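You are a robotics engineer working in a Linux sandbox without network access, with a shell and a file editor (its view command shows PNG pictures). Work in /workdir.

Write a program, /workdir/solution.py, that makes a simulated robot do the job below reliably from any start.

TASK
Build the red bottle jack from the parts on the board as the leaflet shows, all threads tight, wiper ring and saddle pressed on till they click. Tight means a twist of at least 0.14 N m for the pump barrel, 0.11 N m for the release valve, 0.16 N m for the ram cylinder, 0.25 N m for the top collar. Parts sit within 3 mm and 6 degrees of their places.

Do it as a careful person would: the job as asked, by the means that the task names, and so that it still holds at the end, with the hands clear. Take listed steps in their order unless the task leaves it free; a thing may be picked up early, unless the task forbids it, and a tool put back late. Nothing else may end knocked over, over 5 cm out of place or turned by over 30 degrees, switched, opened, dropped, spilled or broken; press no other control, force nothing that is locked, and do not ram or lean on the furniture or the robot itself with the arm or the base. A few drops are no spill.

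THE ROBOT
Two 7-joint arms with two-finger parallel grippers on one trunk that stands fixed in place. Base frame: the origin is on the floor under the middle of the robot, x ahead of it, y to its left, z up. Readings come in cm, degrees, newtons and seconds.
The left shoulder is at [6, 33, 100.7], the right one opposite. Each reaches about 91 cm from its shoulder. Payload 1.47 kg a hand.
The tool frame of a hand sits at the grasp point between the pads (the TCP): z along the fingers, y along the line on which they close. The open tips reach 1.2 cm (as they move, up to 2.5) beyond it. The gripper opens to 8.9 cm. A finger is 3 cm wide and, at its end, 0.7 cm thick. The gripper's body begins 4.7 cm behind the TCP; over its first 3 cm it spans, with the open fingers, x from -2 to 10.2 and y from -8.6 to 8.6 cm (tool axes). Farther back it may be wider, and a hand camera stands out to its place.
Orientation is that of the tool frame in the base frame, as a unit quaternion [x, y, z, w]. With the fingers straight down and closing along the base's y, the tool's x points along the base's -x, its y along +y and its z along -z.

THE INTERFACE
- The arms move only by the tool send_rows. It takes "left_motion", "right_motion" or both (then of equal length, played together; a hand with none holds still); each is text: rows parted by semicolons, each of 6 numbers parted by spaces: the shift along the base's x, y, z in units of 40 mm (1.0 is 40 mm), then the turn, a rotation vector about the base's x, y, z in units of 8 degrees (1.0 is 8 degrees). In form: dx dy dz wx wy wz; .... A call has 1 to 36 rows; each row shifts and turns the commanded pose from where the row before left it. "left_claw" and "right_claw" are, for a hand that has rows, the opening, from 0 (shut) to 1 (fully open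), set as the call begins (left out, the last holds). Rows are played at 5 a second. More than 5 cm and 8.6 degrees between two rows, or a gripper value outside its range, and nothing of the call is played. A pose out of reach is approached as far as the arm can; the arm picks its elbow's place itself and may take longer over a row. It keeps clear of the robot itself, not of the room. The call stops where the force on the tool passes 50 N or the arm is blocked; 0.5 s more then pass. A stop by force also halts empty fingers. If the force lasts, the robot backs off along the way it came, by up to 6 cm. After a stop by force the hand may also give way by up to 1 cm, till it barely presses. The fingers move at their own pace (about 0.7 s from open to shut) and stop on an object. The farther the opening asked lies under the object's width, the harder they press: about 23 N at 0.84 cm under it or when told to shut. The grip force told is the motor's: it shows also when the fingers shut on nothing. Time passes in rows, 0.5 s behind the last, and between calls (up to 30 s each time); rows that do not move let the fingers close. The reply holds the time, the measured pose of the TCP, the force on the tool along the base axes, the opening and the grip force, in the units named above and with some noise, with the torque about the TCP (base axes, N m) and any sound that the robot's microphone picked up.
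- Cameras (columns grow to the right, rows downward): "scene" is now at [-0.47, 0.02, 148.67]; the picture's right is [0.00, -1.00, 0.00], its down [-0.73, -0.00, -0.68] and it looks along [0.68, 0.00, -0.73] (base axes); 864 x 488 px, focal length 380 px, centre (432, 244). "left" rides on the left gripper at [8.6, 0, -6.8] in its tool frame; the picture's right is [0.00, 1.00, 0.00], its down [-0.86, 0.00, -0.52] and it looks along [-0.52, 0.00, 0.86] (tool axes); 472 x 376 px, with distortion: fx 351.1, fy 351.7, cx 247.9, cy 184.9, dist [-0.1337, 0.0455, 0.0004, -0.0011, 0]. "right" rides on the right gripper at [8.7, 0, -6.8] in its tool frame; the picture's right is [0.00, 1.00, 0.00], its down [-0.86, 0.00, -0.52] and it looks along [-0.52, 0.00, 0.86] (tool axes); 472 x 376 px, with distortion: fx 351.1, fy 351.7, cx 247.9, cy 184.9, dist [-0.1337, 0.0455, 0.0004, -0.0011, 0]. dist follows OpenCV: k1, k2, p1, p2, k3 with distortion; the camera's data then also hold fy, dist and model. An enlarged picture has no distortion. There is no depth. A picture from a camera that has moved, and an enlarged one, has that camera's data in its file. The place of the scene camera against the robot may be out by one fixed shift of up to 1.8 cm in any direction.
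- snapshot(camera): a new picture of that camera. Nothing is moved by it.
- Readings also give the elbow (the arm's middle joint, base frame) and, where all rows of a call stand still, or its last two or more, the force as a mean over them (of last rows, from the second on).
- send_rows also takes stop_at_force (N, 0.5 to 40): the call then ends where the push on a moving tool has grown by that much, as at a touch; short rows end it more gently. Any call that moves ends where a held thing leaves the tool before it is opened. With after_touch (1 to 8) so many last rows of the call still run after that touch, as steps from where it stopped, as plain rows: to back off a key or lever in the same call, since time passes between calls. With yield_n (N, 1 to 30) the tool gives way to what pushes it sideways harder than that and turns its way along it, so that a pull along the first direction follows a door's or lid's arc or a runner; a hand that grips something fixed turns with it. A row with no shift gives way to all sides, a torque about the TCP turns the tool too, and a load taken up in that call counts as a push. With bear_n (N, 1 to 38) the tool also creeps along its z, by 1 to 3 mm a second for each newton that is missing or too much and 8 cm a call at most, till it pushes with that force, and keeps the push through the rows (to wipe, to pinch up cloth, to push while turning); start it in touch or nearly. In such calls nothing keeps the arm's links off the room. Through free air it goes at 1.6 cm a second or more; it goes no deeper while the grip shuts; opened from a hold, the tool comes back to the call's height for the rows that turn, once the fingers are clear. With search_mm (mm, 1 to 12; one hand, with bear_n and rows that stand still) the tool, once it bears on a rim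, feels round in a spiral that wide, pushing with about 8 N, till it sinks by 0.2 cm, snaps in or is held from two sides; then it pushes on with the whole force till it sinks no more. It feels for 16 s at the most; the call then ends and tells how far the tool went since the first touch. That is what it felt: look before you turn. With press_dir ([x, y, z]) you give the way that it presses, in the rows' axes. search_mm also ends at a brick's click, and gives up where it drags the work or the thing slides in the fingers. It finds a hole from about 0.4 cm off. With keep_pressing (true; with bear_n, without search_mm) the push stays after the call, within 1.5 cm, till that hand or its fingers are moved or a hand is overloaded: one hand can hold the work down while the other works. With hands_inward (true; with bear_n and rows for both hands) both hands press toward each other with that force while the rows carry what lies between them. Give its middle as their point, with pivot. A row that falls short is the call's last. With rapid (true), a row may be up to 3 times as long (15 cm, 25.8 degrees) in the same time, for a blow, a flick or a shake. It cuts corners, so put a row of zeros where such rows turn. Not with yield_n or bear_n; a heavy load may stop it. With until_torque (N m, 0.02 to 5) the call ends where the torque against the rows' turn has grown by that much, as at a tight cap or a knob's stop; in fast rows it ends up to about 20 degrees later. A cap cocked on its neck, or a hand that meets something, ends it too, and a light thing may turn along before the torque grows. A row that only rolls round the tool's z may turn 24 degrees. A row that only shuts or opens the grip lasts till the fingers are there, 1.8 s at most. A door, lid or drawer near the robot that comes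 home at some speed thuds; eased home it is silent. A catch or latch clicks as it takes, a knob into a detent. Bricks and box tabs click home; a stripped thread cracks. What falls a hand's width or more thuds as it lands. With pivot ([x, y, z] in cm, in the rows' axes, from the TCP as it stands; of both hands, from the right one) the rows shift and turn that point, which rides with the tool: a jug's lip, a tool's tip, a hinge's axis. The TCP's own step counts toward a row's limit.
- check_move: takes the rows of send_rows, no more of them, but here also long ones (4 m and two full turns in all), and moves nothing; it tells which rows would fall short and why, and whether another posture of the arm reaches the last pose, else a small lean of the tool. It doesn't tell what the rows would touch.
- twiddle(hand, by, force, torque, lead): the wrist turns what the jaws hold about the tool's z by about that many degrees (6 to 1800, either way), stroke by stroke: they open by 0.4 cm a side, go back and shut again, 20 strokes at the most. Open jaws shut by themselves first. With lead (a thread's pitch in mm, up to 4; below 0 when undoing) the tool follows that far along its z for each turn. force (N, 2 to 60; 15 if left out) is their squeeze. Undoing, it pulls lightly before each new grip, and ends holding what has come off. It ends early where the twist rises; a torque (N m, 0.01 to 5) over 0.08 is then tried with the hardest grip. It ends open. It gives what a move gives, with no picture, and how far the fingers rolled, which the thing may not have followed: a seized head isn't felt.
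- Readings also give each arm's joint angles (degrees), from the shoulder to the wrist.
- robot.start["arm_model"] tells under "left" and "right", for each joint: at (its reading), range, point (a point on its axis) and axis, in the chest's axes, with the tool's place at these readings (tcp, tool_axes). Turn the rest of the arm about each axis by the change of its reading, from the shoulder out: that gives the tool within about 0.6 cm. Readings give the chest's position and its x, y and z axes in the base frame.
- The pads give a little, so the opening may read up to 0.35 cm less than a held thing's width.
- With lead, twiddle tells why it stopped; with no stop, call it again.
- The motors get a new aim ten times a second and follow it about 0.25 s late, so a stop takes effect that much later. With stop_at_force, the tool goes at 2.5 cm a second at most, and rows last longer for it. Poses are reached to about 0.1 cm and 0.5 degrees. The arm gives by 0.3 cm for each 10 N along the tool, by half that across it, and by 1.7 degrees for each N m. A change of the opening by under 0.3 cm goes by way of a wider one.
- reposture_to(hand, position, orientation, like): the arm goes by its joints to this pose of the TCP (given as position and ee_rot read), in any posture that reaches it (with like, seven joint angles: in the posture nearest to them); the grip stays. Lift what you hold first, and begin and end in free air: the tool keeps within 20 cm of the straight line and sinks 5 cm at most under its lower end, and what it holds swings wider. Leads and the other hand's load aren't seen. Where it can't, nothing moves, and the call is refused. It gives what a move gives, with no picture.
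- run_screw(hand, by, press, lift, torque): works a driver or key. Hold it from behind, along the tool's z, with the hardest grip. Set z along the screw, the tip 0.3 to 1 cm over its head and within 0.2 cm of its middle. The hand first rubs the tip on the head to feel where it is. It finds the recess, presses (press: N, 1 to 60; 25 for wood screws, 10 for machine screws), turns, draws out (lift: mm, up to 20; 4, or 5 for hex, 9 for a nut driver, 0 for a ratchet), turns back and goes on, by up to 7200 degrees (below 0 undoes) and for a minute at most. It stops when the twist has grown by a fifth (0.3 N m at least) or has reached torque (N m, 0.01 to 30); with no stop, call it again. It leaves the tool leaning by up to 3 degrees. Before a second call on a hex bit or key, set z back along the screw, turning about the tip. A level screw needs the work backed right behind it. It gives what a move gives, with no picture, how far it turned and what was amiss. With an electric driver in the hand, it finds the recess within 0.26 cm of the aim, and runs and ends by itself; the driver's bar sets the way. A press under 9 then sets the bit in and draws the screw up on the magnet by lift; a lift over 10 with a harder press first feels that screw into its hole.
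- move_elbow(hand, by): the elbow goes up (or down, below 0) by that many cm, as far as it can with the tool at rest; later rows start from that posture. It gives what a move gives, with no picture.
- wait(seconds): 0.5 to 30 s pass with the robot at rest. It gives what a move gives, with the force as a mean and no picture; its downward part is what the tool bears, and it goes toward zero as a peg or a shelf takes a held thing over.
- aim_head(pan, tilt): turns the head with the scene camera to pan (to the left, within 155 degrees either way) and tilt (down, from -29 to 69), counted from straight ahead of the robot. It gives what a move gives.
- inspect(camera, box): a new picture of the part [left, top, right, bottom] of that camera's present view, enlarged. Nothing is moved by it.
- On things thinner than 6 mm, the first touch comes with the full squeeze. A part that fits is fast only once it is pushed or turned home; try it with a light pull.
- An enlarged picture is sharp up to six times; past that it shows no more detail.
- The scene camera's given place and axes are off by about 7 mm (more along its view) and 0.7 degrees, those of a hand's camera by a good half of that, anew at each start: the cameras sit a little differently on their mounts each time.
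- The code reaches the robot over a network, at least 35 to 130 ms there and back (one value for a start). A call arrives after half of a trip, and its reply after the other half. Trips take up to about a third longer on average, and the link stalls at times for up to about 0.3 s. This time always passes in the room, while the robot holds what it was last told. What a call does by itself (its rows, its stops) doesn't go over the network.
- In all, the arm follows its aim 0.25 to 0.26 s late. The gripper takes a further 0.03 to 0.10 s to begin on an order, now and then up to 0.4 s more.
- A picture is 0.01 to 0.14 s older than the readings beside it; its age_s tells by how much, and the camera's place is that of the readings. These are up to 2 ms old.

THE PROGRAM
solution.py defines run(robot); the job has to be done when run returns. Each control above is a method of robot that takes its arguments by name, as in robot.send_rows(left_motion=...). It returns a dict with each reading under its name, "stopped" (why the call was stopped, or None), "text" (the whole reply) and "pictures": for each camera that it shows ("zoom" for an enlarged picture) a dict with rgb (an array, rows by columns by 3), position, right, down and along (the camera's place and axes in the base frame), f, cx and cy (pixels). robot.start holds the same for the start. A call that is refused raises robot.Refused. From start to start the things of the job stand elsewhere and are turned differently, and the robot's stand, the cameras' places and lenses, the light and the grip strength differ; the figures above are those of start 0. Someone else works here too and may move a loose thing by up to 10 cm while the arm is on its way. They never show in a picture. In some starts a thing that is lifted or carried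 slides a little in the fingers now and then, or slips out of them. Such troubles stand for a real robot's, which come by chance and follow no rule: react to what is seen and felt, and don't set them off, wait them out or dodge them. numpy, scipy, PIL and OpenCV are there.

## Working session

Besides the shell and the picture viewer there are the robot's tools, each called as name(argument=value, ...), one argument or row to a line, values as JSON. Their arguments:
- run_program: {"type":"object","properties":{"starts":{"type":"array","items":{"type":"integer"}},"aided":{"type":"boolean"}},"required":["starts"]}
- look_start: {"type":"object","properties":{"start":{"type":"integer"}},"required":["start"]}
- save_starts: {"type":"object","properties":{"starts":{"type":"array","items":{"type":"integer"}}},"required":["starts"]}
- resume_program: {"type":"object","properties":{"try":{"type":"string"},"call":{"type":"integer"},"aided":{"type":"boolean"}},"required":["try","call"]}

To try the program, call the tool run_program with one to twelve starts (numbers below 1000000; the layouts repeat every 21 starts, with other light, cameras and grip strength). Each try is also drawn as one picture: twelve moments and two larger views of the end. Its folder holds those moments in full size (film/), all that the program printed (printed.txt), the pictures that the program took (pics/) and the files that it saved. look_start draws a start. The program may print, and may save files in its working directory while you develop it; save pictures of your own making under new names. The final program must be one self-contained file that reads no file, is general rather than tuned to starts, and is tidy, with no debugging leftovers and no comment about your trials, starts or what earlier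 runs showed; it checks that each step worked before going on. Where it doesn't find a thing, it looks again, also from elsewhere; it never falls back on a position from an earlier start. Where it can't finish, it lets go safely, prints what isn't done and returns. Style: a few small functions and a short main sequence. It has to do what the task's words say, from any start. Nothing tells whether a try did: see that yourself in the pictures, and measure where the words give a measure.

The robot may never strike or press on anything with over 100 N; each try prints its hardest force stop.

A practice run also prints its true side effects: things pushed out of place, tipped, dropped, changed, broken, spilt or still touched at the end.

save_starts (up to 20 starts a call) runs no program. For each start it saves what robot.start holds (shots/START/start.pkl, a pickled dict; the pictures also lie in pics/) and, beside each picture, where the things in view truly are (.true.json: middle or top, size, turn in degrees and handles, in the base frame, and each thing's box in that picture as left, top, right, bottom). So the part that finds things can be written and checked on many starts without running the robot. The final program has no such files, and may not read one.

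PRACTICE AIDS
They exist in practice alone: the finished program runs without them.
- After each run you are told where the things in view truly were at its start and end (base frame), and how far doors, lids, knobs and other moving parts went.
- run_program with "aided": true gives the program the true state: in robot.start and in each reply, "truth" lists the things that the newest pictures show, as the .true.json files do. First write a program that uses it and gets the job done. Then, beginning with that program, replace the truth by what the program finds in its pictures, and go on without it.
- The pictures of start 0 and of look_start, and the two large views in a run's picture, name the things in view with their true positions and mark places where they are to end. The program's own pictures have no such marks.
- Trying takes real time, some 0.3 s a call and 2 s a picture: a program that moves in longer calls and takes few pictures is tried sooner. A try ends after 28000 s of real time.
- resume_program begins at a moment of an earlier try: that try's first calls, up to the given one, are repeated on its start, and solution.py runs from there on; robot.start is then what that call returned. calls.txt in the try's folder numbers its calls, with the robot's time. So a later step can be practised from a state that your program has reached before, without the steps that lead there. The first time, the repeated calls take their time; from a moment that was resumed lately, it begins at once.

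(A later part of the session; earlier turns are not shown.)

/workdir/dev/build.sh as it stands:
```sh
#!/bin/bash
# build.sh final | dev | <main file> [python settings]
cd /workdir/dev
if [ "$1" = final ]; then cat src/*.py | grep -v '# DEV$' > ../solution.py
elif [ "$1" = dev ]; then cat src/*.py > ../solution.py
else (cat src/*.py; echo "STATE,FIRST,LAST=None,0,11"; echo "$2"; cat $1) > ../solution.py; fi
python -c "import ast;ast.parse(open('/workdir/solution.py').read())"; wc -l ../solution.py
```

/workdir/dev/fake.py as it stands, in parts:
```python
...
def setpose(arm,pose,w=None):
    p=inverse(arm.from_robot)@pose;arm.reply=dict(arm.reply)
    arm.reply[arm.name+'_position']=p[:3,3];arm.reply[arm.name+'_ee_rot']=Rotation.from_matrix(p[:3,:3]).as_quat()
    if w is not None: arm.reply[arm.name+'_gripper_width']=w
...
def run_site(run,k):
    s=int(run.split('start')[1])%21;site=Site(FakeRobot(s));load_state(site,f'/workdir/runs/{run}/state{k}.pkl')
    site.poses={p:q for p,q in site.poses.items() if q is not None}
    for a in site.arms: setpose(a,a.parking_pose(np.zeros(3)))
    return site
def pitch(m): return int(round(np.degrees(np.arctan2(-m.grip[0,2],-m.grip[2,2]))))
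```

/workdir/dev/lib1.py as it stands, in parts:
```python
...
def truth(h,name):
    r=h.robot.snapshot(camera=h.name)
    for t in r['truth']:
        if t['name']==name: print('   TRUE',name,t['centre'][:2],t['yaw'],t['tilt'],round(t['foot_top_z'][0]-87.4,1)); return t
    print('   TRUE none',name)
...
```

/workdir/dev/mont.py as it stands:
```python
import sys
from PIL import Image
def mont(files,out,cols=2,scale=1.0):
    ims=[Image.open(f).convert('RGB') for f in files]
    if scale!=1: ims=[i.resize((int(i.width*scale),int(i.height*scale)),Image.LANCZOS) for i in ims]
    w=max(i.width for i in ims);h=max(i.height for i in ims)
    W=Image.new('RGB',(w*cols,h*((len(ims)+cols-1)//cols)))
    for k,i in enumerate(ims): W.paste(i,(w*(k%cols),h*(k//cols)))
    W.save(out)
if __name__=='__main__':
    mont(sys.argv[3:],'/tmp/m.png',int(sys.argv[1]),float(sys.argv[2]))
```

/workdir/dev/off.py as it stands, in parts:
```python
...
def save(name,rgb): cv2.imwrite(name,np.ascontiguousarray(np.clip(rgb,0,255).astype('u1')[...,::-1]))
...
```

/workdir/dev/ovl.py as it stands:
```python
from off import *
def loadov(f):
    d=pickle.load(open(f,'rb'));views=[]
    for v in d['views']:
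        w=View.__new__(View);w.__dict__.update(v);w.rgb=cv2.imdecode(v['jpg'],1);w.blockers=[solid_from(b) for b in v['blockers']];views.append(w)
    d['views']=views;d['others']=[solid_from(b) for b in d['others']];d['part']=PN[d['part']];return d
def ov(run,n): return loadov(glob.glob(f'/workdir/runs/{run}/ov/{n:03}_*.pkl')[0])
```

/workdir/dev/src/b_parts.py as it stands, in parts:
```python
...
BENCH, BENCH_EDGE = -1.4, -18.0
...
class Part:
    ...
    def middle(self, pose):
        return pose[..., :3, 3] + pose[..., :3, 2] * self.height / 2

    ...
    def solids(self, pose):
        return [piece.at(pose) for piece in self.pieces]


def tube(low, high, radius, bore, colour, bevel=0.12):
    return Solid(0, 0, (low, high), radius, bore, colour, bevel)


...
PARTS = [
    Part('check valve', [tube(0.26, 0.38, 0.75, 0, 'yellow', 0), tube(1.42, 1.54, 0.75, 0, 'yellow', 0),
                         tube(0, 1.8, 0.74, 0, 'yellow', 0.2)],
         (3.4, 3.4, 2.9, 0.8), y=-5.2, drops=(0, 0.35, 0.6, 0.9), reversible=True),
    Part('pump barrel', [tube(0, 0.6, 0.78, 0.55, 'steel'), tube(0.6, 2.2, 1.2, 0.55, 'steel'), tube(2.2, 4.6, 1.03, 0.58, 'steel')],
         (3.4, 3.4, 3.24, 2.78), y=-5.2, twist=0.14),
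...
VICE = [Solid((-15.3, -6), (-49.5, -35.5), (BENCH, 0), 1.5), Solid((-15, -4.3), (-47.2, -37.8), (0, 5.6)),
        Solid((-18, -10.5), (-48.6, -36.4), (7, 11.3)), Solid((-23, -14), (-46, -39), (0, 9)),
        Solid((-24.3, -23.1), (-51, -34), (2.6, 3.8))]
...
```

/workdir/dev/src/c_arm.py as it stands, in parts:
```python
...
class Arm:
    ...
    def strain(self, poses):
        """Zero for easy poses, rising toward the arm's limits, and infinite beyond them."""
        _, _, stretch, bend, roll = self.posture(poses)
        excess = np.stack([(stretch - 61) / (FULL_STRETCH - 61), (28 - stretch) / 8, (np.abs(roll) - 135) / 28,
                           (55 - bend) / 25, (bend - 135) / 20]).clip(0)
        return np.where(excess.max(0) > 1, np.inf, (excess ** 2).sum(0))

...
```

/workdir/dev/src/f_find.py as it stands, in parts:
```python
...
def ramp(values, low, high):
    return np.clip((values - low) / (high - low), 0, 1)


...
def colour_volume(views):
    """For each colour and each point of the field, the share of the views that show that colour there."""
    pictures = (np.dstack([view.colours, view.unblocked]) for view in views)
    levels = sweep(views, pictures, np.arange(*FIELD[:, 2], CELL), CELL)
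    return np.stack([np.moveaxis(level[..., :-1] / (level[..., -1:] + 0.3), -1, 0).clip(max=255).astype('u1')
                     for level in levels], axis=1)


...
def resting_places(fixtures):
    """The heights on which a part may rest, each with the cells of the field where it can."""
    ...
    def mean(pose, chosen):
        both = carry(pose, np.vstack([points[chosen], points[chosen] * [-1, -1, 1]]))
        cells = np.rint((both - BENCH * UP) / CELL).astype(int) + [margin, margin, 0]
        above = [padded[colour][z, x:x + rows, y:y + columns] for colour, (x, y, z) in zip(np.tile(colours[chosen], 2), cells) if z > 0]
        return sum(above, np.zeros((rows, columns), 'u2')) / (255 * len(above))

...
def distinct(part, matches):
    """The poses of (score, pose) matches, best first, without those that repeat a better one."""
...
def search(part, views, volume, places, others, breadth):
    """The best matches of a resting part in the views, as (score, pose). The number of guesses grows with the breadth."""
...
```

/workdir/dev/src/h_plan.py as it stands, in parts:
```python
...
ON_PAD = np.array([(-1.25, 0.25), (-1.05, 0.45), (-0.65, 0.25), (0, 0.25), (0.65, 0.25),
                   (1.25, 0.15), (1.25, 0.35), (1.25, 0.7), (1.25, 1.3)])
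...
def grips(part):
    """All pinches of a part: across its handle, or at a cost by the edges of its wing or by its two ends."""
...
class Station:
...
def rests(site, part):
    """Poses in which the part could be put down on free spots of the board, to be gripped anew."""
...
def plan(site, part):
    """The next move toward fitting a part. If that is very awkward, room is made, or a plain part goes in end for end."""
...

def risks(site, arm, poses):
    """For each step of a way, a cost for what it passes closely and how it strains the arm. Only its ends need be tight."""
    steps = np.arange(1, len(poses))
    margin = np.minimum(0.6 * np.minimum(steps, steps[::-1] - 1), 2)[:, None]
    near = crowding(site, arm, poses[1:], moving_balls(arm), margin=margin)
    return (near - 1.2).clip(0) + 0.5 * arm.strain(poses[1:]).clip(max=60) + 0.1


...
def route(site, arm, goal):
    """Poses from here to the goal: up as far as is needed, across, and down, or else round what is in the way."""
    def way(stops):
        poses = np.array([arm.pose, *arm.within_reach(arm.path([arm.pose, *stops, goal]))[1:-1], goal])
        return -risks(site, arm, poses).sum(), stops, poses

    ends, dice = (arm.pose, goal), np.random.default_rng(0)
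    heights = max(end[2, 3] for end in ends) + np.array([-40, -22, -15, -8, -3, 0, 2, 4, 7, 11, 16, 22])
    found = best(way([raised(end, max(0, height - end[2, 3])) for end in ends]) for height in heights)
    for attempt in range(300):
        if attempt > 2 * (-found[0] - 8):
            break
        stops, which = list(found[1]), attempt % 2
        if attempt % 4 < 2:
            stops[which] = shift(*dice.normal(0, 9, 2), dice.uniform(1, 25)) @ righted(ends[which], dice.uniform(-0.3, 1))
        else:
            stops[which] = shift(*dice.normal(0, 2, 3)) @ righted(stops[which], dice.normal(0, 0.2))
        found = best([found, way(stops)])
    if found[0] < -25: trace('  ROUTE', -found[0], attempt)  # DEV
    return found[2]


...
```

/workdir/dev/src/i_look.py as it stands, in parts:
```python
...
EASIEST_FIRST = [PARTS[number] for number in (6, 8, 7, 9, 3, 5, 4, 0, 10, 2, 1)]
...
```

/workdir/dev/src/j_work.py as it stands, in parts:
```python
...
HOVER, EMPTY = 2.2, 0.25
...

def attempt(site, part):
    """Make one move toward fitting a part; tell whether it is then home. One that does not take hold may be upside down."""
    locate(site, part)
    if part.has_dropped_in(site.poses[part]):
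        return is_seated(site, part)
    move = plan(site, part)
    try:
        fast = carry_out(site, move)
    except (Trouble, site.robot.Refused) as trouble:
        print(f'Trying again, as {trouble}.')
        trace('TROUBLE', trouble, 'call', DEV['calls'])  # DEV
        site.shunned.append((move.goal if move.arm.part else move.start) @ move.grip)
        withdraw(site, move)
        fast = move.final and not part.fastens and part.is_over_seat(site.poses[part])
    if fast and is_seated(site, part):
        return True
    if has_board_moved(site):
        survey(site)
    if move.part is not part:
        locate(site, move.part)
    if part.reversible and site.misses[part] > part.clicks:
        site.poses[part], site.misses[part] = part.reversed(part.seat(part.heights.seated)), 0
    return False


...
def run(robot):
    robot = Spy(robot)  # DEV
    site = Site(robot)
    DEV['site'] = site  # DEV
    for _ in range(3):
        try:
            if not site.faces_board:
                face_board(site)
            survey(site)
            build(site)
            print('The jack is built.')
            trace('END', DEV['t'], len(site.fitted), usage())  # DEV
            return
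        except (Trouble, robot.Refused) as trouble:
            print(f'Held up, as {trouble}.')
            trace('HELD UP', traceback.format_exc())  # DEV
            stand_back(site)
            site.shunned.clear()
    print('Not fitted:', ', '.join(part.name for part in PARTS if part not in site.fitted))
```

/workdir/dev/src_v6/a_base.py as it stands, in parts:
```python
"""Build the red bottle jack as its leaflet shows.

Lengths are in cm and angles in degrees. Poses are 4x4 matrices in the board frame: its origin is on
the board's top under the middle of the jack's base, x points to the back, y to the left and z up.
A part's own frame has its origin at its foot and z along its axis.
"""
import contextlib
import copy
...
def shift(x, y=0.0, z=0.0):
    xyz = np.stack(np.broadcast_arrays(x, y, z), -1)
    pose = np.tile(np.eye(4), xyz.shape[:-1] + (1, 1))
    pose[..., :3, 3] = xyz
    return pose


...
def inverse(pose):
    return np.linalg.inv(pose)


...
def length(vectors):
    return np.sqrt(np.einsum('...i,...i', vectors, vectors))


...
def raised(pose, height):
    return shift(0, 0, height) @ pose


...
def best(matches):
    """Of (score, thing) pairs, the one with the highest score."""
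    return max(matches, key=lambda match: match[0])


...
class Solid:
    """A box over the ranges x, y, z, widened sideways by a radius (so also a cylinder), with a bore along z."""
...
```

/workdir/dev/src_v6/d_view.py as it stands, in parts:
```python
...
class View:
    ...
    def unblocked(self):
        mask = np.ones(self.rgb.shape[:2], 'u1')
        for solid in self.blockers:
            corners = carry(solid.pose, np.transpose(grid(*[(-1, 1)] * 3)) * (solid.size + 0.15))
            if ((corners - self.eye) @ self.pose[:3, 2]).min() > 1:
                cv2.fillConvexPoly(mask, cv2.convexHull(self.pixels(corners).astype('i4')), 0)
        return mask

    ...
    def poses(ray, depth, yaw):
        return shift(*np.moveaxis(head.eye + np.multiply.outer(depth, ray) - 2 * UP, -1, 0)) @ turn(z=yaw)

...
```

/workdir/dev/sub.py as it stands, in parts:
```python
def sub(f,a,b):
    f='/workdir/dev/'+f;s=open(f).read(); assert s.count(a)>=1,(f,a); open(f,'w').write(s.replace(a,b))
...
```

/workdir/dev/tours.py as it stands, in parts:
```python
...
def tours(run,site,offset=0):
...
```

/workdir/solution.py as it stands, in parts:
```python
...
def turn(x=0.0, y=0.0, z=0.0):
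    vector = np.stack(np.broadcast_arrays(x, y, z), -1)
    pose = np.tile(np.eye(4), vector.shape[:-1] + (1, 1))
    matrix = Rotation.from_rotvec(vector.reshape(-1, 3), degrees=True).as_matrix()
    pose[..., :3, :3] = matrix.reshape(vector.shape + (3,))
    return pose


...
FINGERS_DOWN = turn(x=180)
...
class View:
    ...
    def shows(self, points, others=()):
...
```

View /tmp/m.png

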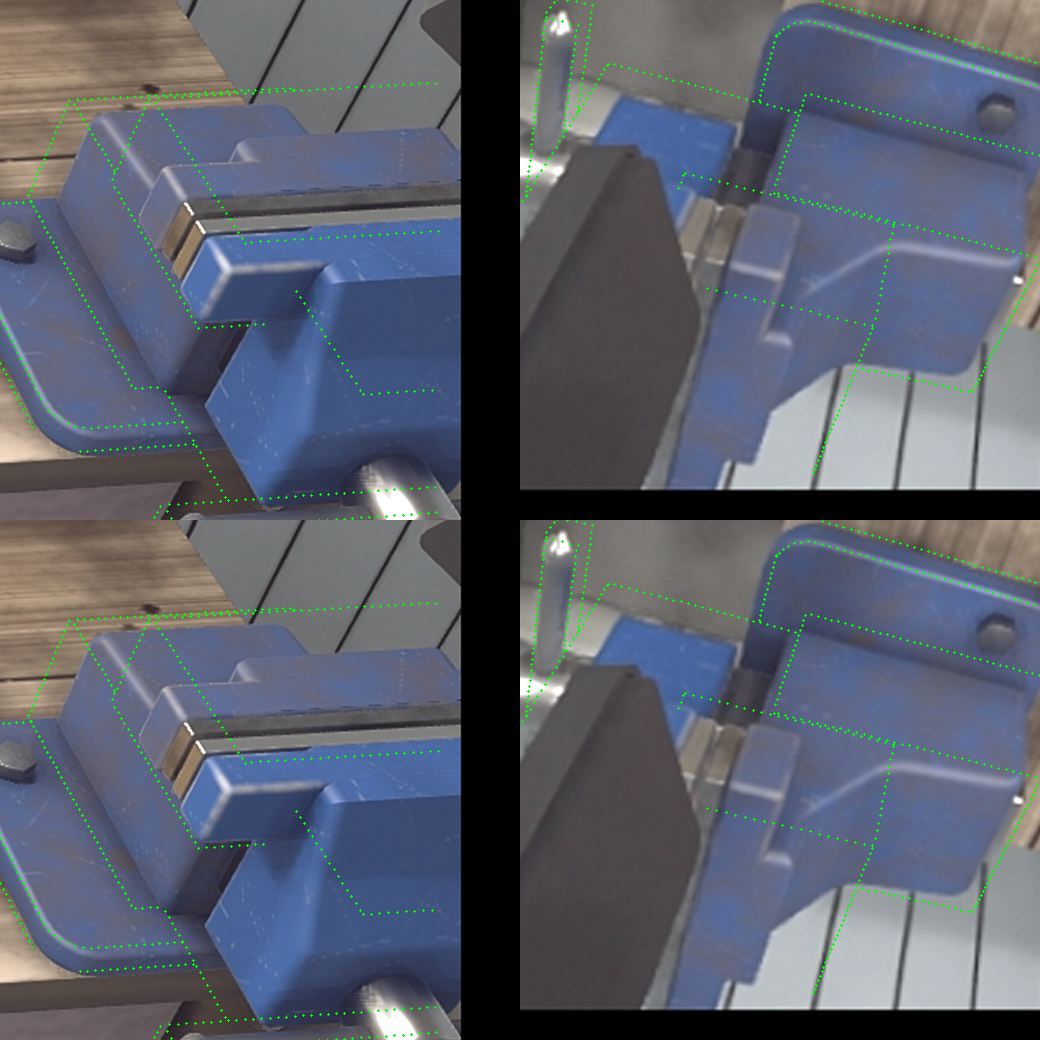

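```bash
cd /workdir/dev; while pgrep -f findtest.py >/dev/null; do sleep 5; done; tail -n +10 /tmp/f1.txt /tmp/f2.txt; cat > t.py <<'EOF'
from sub import *
sub('src/b_parts.py','Solid((-18, -10.5), (-48.6, -36.4), (7, 11.3))','Solid((-18, -10.5), (-49.6, -35.4), (7, 11.7))')
sub('src/h_plan.py','''def risks(site, arm, poses):
    """For each step of a way, a cost for what it passes closely and how it strains the arm. Only its ends need be tight."""
''','''def exposure(arm, poses):
    """For each tool pose, a cost for holding the load near the bench's edge, the more so the higher."""
    x, _, z = arm.part.middle(poses @ arm.held).T
    return ramp(x - 0.4 * z, BENCH_EDGE + 8, BENCH_EDGE - 4)


def risks(site, arm, poses):
    """For each step of a way, a cost for what it passes closely and how it strains the arm. Only its ends need be tight."""
''')
sub('src/h_plan.py','''    return (near - 1.2).clip(0) + 0.5 * arm.strain(poses[1:]).clip(max=60) + 0.1
''','''    return (near - 1.2).clip(0) + 0.5 * arm.strain(poses[1:]).clip(max=60) + (exposure(arm, poses[1:]) if arm.part else 0) + 0.1
''')
sub('src/h_plan.py','''    found = best(way([raised(end, max(0, height - end[2, 3])) for end in ends]) for height in heights)
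''','''    inward = (0, 5, 10) if arm.part and exposure(arm, arm.pose) > 0 else (0,)
    found = best(way([shift(x, 0, max(0, height - end[2, 3])) @ end for x, end in zip((back, 0), ends)])
                 for back in inward for height in heights)
''')
EOF
python3 t.py; cat > t.py <<'EOF'
from fake import *
import time
for run,k in (('034_start310',0),('034_start303',0),('034_start320',0),('034_start306',2),('034_start301',1),('034_start314',10),('034_start317',4),('034_start304',2)):
    site=run_site(run,k);part=PARTS[k];m=plan(site,part);arm=m.arm
    arm.part,arm.held,arm.width=part,inverse(m.grip),m.width;del site.poses[part]
    setpose(arm,raised(m.start@m.grip,2.6),m.width)
    goal=(raised(m.goal,part.heights.clear+HOVER-m.goal[2,3]) if m.final else raised(m.goal,HOVER))@m.grip
    t=time.time();P=route(site,arm,goal);M=part.middle(P@arm.held)
    print(run,part.name,pitch(m),round(m.cost,1),'t %.1f'%(time.time()-t),'risk',risks(site,arm,P).sum().round(1),'exp',exposure(arm,P[1:]).sum().round(1),' '.join('%d,%d'%(x,z) for x,y,z in M[:12]))
EOF
OMP_NUM_THREADS=1 python3 t.py
```

```text
==> /tmp/f1.txt <==
032_start225 49
032_start226 26
032_start228 skip FileNotFoundError(2, 'No such file or directory')
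032_start234 27 saddle:0.72>0.72[0]
032_start240 25 pump barrel:0.75>0.75[0]
033_start211 27 saddle:0.69>0.69[0] pump barrel:0.70>0.70[0]
033_start228 37 oil tank:0.70>0.70[] tank seal:0.70>0.70[0] ram cylinder:0.60>0.60[0] pump plunger:0.65>0.66[0]
033_start231 27
033_start233 33 check valve:0.76>0.76[] saddle:0.67>0.67[0]

==> /tmp/f2.txt <==
034_start302 36 saddle:0.63>0.63[0]
034_start303 26
034_start304 27
034_start306 26
034_start310 26 oil tank:1.26>1.26[] check valve:0.93>0.93[]
034_start312 26 release valve:0.70>0.70[0] tank seal:0.70>0.70[0] ram cylinder:0.72>0.72[0] pump plunger:0.68>0.68[0]
034_start314 34 saddle:0.59>0.59[0]
034_start317 33 saddle:0.67>0.67[0]
034_start320 33 saddle:0.64>0.64[0]
034_start310 check valve -40 15.4 t 0.1 risk 3.8 exp 0.0 19,2 19,4 19,7 19,10 18,10 16,10 15,10 14,10 12,10 11,10 10,10 8,10
034_start303 check valve -10 5.4 t 0.4 risk 9.5 exp 1.8 -15,1 -13,4 -11,6 -10,8 -8,10 -6,12 -5,14 -5,14 -5,14 -4,13 -4,13 -4,13
034_start320 check valve -10 5.4 t 0.4 risk 8.1 exp 2.9 -15,2 -13,4 -11,6 -10,9 -9,9 -9,9 -9,8 -9,8 -8,8 -8,8 -8,8 -7,8
034_start306 pump plunger 120 5.1 t 0.4 risk 7.9 exp 2.6 -13,1 -11,3 -8,4 -8,5 -8,5 -9,5 -9,5 -9,5 -9,5 -9,5 -9,5 -9,5
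034_start301 pump barrel -10 3.6 t 0.4 risk 3.0 exp 1.5 -14,3 -13,5 -11,7 -9,9 -8,9 -7,9 -5,9 -4,9 -2,9 -1,9 0,9 0,7
034_start314 saddle -10 2.8 t 0.4 risk 3.6 exp 0.9 -15,2 -13,4 -11,6 -9,7 -7,9 -5,11 -4,12 -3,13 -3,14 -2,15 -1,16 -1,17
034_start317 ram cylinder 0 2.4 t 0.5 risk 12.2 exp 3.5 -13,8 -11,10 -9,12 -7,14 -6,16 -6,16 -5,16 -5,16 -5,16 -5,16 -5,16 -5,16
034_start304 pump plunger 60 4.0 t 0.5 risk 4.8 exp 2.1 -13,3 -12,5 -10,8 -9,11 -8,13 -7,13 -7,13 -6,13 -5,13 -4,13 -4,13 -3,13
```

```bash
cd /workdir; grep -n -B7 '^oil tank' runs/034_start310/trace.txt | cut -c1-100; sed -n 7,24p runs/033_start228/trace.txt | cut -c1-60 | tr '\n' '|'; k=$(grep -B1 -m1 '^oil tank' runs/034_start310/trace.txt | grep -o '#[0-9]*' | tr -d '#');  python3 dev/mont.py 1 0.8 runs/034_start310/ov/$(printf %03d $k)_*.jpg runs/034_start310/ov/$(printf %03d $((k-3)))_*.jpg runs/033_start228/ov/001_*.jpg runs/033_start228/ov/002_*.jpg
```

```text
56- #37 examine sr 1.11 tilt 180.0
57- #38 examine slr 1.26 tilt 0.0
58- #39 examine slr 0.97 tilt 90.0
59- #40 around slrrrr 1.01 tilt 93.03
60- #41 still slr 0.34 tilt 0.0
61- #42 examine slr 0.33 tilt 0.0
62- #43 around slrlll 0.74 tilt 7.46
63:oil tank right pitch -40.0 w 5.4 3.09 False t 634.9 call 510
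leaflet 0.61 [-2.83 51.78]| #1 examine slr 1.27 tilt 90.0| #2 around slrlll 1.36 tilt 90.0| #3 examine slr 1.16 tilt 23.81|REPOSTURE [-28.3 -73.2 -30.6 121.6 -9.9 105. 132.4] [-127.4 | #4 around slrlll 1.16 tilt 23.21| #5 examine slr 0.92 tilt 0.0| #6 examine slr 1.16 tilt 0.0| #7 examine slr 1.15 tilt 0.0| #8 examine slr 1.2 tilt 0.0| #9 examine slr 1.28 tilt 180.0| #10 examine slr 1.27 tilt 180.0| #11 examine slr 1.13 tilt 174.65|REPOSTURE [-36.7 -68.3 -31. 121.6 -5.2 103.8 124.3] [-127.4 | #12 around slrlll 1.17 tilt 180.0| #13 examine slr 1.2 tilt 0.0| #14 examine slr 1.15 tilt 0.0|STATE 0 call 209 t 264.6 cpu 63s rss 432MB|
```

View /tmp/m.png

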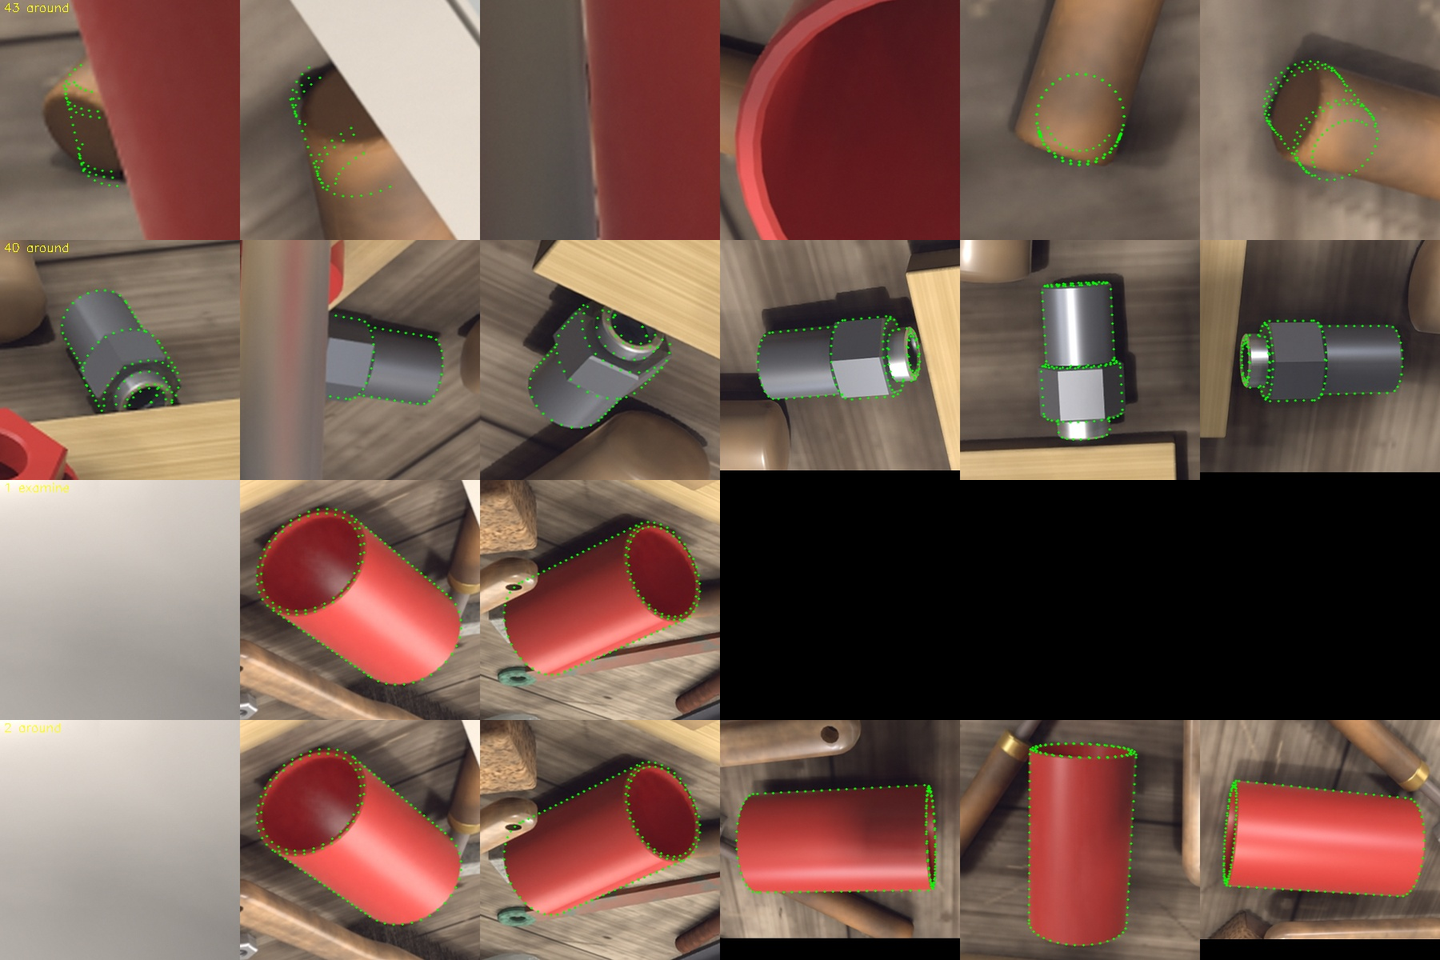

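```bash
cd /workdir/dev; cat > t.py <<'EOF'
from tours import *
from ovl import ov
for run in ('033_start228','034_start312'):
    site=run_site(run,0);truth=dict(site.poses);views=tours(run,site)[0];d=ov(run,1)
    for v in views:
        if v.camera=='scene': v.blockers=d['views'][0].blockers
    print(len(views),''.join(v.camera[0] for v in views),[round(v.unblocked.mean(),2) for v in views[:5]])
    site.poses={};volume,places=colour_volume(views),resting_places(VICE+site.leaflet)
    for part in EASIEST_FIRST:
        found=search(part,views,volume,places,site.solids(),1);s1=best(found)[0]
        m=list(distinct(part,found));site.poses[part]=m[0]
        rank=[k for k,p in enumerate(m) if length(part.middle(p)-part.middle(truth[part]))<1.2][:1]
        print(part.name,round(s1,2),rank,part.middle(m[0]).round(0) if rank!=[0] else '',end=' | ')
    print(PARTS[6].middle(truth[PARTS[6]]))
save('/tmp/m.png',np.hstack([cv2.resize(v.rgb,(400,300)) for v in views[:3]]))
EOF
OMP_NUM_THREADS=1 python3 t.py; cd ../runs; grep -h ' around ' 03[0-4]_*/trace.txt | awk '{print int($4*20)/20}' | sort -n | uniq -c | awk '{printf "%s:%s ", $2,$1}'
```

```text
21 ssslrllllllllllllllll [np.float64(0.05), np.float64(0.51), np.float64(0.09), np.float64(1.0), np.float64(1.0)]
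oil tank 1.24 [0]  | top collar 0.95 [0]  | ram 0.91 [0]  | wiper ring 1.03 [0]  | release valve 0.97 [0]  | tank seal 0.84 [0]  | ram cylinder 0.81 [0]  | check valve 0.99 [0]  | saddle 0.89 [0]  | pump plunger 0.79 [0]  | pump barrel 0.91 [0]  | [15.11 21.23  1.3 ]
21 ssslrllllllllllllllll [np.float64(0.29), np.float64(0.98), np.float64(0.75), np.float64(0.99), np.float64(1.0)]
oil tank 1.1 [0]  | top collar 0.96 [0]  | ram 0.94 [0]  | wiper ring 1.05 [0]  | release valve 0.7 [0]  | tank seal 0.77 [0]  | ram cylinder 0.72 [0]  | check valve 0.96 [0]  | saddle 0.83 [0]  | pump plunger 0.68 [0]  | pump barrel 0.81 [0]  | [15.11 21.22  1.32]
0:1 0.05:1 0.1:3 0.15:3 0.2:3 0.25:5 0.3:10 0.35:9 0.4:8 0.45:14 0.5:3 0.55:5 0.6:18 0.65:11 0.7:2 0.75:2 0.8:6 0.9:4 0.95:22 1:17 1.05:11 1.1:16 1.15:18 1.2:8 1.25:7 1.3:18 1.35:5 
```

```bash
cd /workdir/dev; ./build.sh final; cd ..; python3 - <<'EOF'
import ast,re,builtins,symtable
src=open('solution.py').read();tree=ast.parse(src)
names=set()
for n in ast.walk(tree):
    if isinstance(n,(ast.FunctionDef,ast.ClassDef)): names.add(n.name)
    elif isinstance(n,ast.Name) and isinstance(n.ctx,ast.Store): names.add(n.id)
    elif isinstance(n,ast.Attribute) and isinstance(n.ctx,ast.Store): names.add(n.attr)
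    elif isinstance(n,ast.alias): names.add(n.asname or n.name)
print('once:',[n for n in names if len(re.findall(r'\b'+n+r'\b',src))<2])
for f in ast.walk(tree):
    if isinstance(f,ast.FunctionDef):
        st={n.id for n in ast.walk(f) if isinstance(n,ast.Name) and isinstance(n.ctx,ast.Store)}|{a.arg for a in f.args.args}
        ld={n.id for n in ast.walk(f) if isinstance(n,ast.Name) and isinstance(n.ctx,ast.Load)}
        if st-ld-{'_','self'}: print('unused in',f.name,st-ld-{'_','self'})
top={s.get_name() for s in symtable.symtable(src,'s','exec').get_symbols() if s.is_assigned() or s.is_imported() or s.is_namespace()}
def walk(t):
    for s in t.get_symbols():
        if s.is_global() and s.get_name() not in top and not hasattr(builtins,s.get_name()): print('undefined',t.get_name(),s.get_name())
    for c in t.get_children(): walk(c)
walk(symtable.symtable(src,'s','exec'))
F=[(f.end_lineno-f.lineno+1,f.name) for f in ast.walk(tree) if isinstance(f,ast.FunctionDef)]
print(len(F),sorted(F)[-8:],'max line',max(map(len,src.split('\n'))),sum(len(l)>130 for l in src.split('\n')))
EOF
grep -n -i 'DEV\b\|trace\|note(\|truth\|start [0-9]\|earlier\|trial\|open(' solution.py | head; tail -c 300 solution.py | cat -A | tail -4; grep -n '#' solution.py
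```

```text
1848 ../solution.py
once: []
187 [(21, 'fit'), (21, 'route'), (22, 'attempt'), (24, 'insert'), (25, 'likely_poses'), (28, 'find_board'), (31, 'screw'), (34, 'calibrate')] max line 136 8
            site.shunned.clear()$
    print('Not fitted:', ', '.join(part.name for part in PARTS if part not in site.fitted))$
$
$
24:# ---------------------------------------------------------------- geometry
204:# ---------------------------------------------------------------- the parts and the board
314:# ---------------------------------------------------------------- the arms
550:# ---------------------------------------------------------------- pictures
696:# ---------------------------------------------------------------- fitting shapes to pictures
749:# ---------------------------------------------------------------- finding things
947:# ---------------------------------------------------------------- the workplace
1025:# ---------------------------------------------------------------- planning
1275:# ---------------------------------------------------------------- looking
1474:# ---------------------------------------------------------------- handling the parts
```

```bash
cd /workdir/dev; cat > t.py <<'EOF'
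from sub import *
sub('src/a_base.py','''"""Build the red bottle jack as its leaflet shows.

''','''"""Build the red bottle jack as its leaflet shows.

The robot finds the board and the parts by fitting their shapes to pictures from its three cameras. Then, part by
part in the leaflet's order, it plans a grip, lowers the part into its seat by feel, screws it tight or presses it
till it clicks, and looks whether it is home. The main sequence is at the end of the file.

''')
sub('src/j_work.py','''def attempt(site, part):''','''# ---------------------------------------------------------------- the job

def attempt(site, part):''')
sub('src/j_work.py','except (Trouble, robot.Refused) as trouble:','except (Trouble, robot.Refused, LookupError, ValueError) as trouble:')
EOF
python3 t.py; sed -i "s#grep -v '\# DEV\$' > ../solution.py#grep -v '\# DEV\$' | python3 -c 'import sys;print(sys.stdin.read().rstrip())' > ../solution.py#" build.sh; ./build.sh final; awk 'length>130' ../solution.py; tail -c 120 ../solution.py | cat -A
```

```text
1852 ../solution.py
    Part('pump barrel', [tube(0, 0.6, 0.78, 0.55, 'steel'), tube(0.6, 2.2, 1.2, 0.55, 'steel'), tube(2.2, 4.6, 1.03, 0.58, 'steel')],
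    Part('saddle', [tube(0, 1.3, 0.55, 0, 'steel'), tube(1.3, 2.3, 1.5, 0, 'black', 0.22), tube(2.29, 2.3, 1.08, 0.88, 'black', 0)],
    return np.sum(clear * np.exp(-0.5 * ((offset - effect @ change) / (0.8 * reach)) ** 2)) / (len(points) + doubt / spacing), pose
    layers = [ramp(reddish, 0.22, 0.45), is_blue, ramp(red - blue, 0.06, 0.2) * (yellowish > 0), grey, grey * ramp(light, 0, -0.9)]
        above = [padded[colour][z, x:x + rows, y:y + columns] for colour, (x, y, z) in zip(np.tile(colours[chosen], 2), cells) if z > 0]
            inner, outer = (sample(view.colours, view.pixels(carry(pose, points + step * outward))) / 255 for step in (-0.18, 0.3))
    poses = shift(0, 0, half - depth) @ turn(y=side * pitch) @ FINGERS_DOWN @ shift(-side * ON_PAD[spot, 0], 0, ON_PAD[spot, 1] - tip)
        stations = [Station(site, part, rest, False, wanted, (0,) if rest[2, 2] > 0.5 else (0, 0.6)) for rest in rests(site, part)]
       site.shunned.clear()$
    print('Not fitted:', ', '.join(part.name for part in PARTS if part not in site.fitted))$
```

```bash
cd /workdir/dev; cp ../solution.py /tmp/before.py; cat > t.py <<'EOF'
from sub import *
sub('src/b_parts.py',"tube(0.6, 2.2, 1.2, 0.55, 'steel'), tube(2.2","tube(0.6, 2.2, 1.2, 0.55, 'steel'),\n                         tube(2.2")
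sub('src/b_parts.py',"'black', 0.22), tube(2.29","'black', 0.22),\n                    tube(2.29")
sub('src/e_fit.py',"    return np.sum(clear * np.exp(-0.5 * ((offset - effect @ change) / (0.8 * reach)) ** 2)) / (len(points) + doubt / spacing), pose","    on_edges = clear * np.exp(-0.5 * ((offset - effect @ change) / (0.8 * reach)) ** 2)\n    return on_edges.sum() / (len(points) + doubt / spacing), pose")
sub('src/f_find.py',"(yellowish > 0), grey, grey","(yellowish > 0),\n              grey, grey")
sub('src/f_find.py',"y:y + columns] for colour,","y:y + columns]\n                 for colour,")
sub('src/f_find.py',"/ 255 for step in (-0.18, 0.3))","/ 255\n                            for step in (-0.18, 0.3))")
sub('src/h_plan.py',"    poses = shift(0, 0, half - depth) @ turn(y=side * pitch) @ FINGERS_DOWN @ shift(-side * ON_PAD[spot, 0], 0, ON_PAD[spot, 1] - tip)","    on_pad = shift(-side * ON_PAD[spot, 0], 0, ON_PAD[spot, 1] - tip)\n    poses = shift(0, 0, half - depth) @ turn(y=side * pitch) @ FINGERS_DOWN @ on_pad")
sub('src/h_plan.py',"else (0, 0.6)) for rest in rests(site, part)]","else (0, 0.6))\n                    for rest in rests(site, part)]")
EOF
python3 t.py; ./build.sh final; diff /tmp/before.py ../solution.py | grep -c '^>'; cp -r src src_v7; cp ../solution.py final_v7.py; OMP_NUM_THREADS=1 python3 findtest.py 034_start302; cd ..; python3 -c "
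import solution as s; print(len(s.grips(s.PARTS[0])[0]))"; rm -rf __pycache__; pkill -f memwatch; (nohup dev/memwatch.sh >/dev/null 2>&1 &)
```

```text
1860 ../solution.py
16
034_start302 32 saddle:0.63>0.63[0]
1264
```

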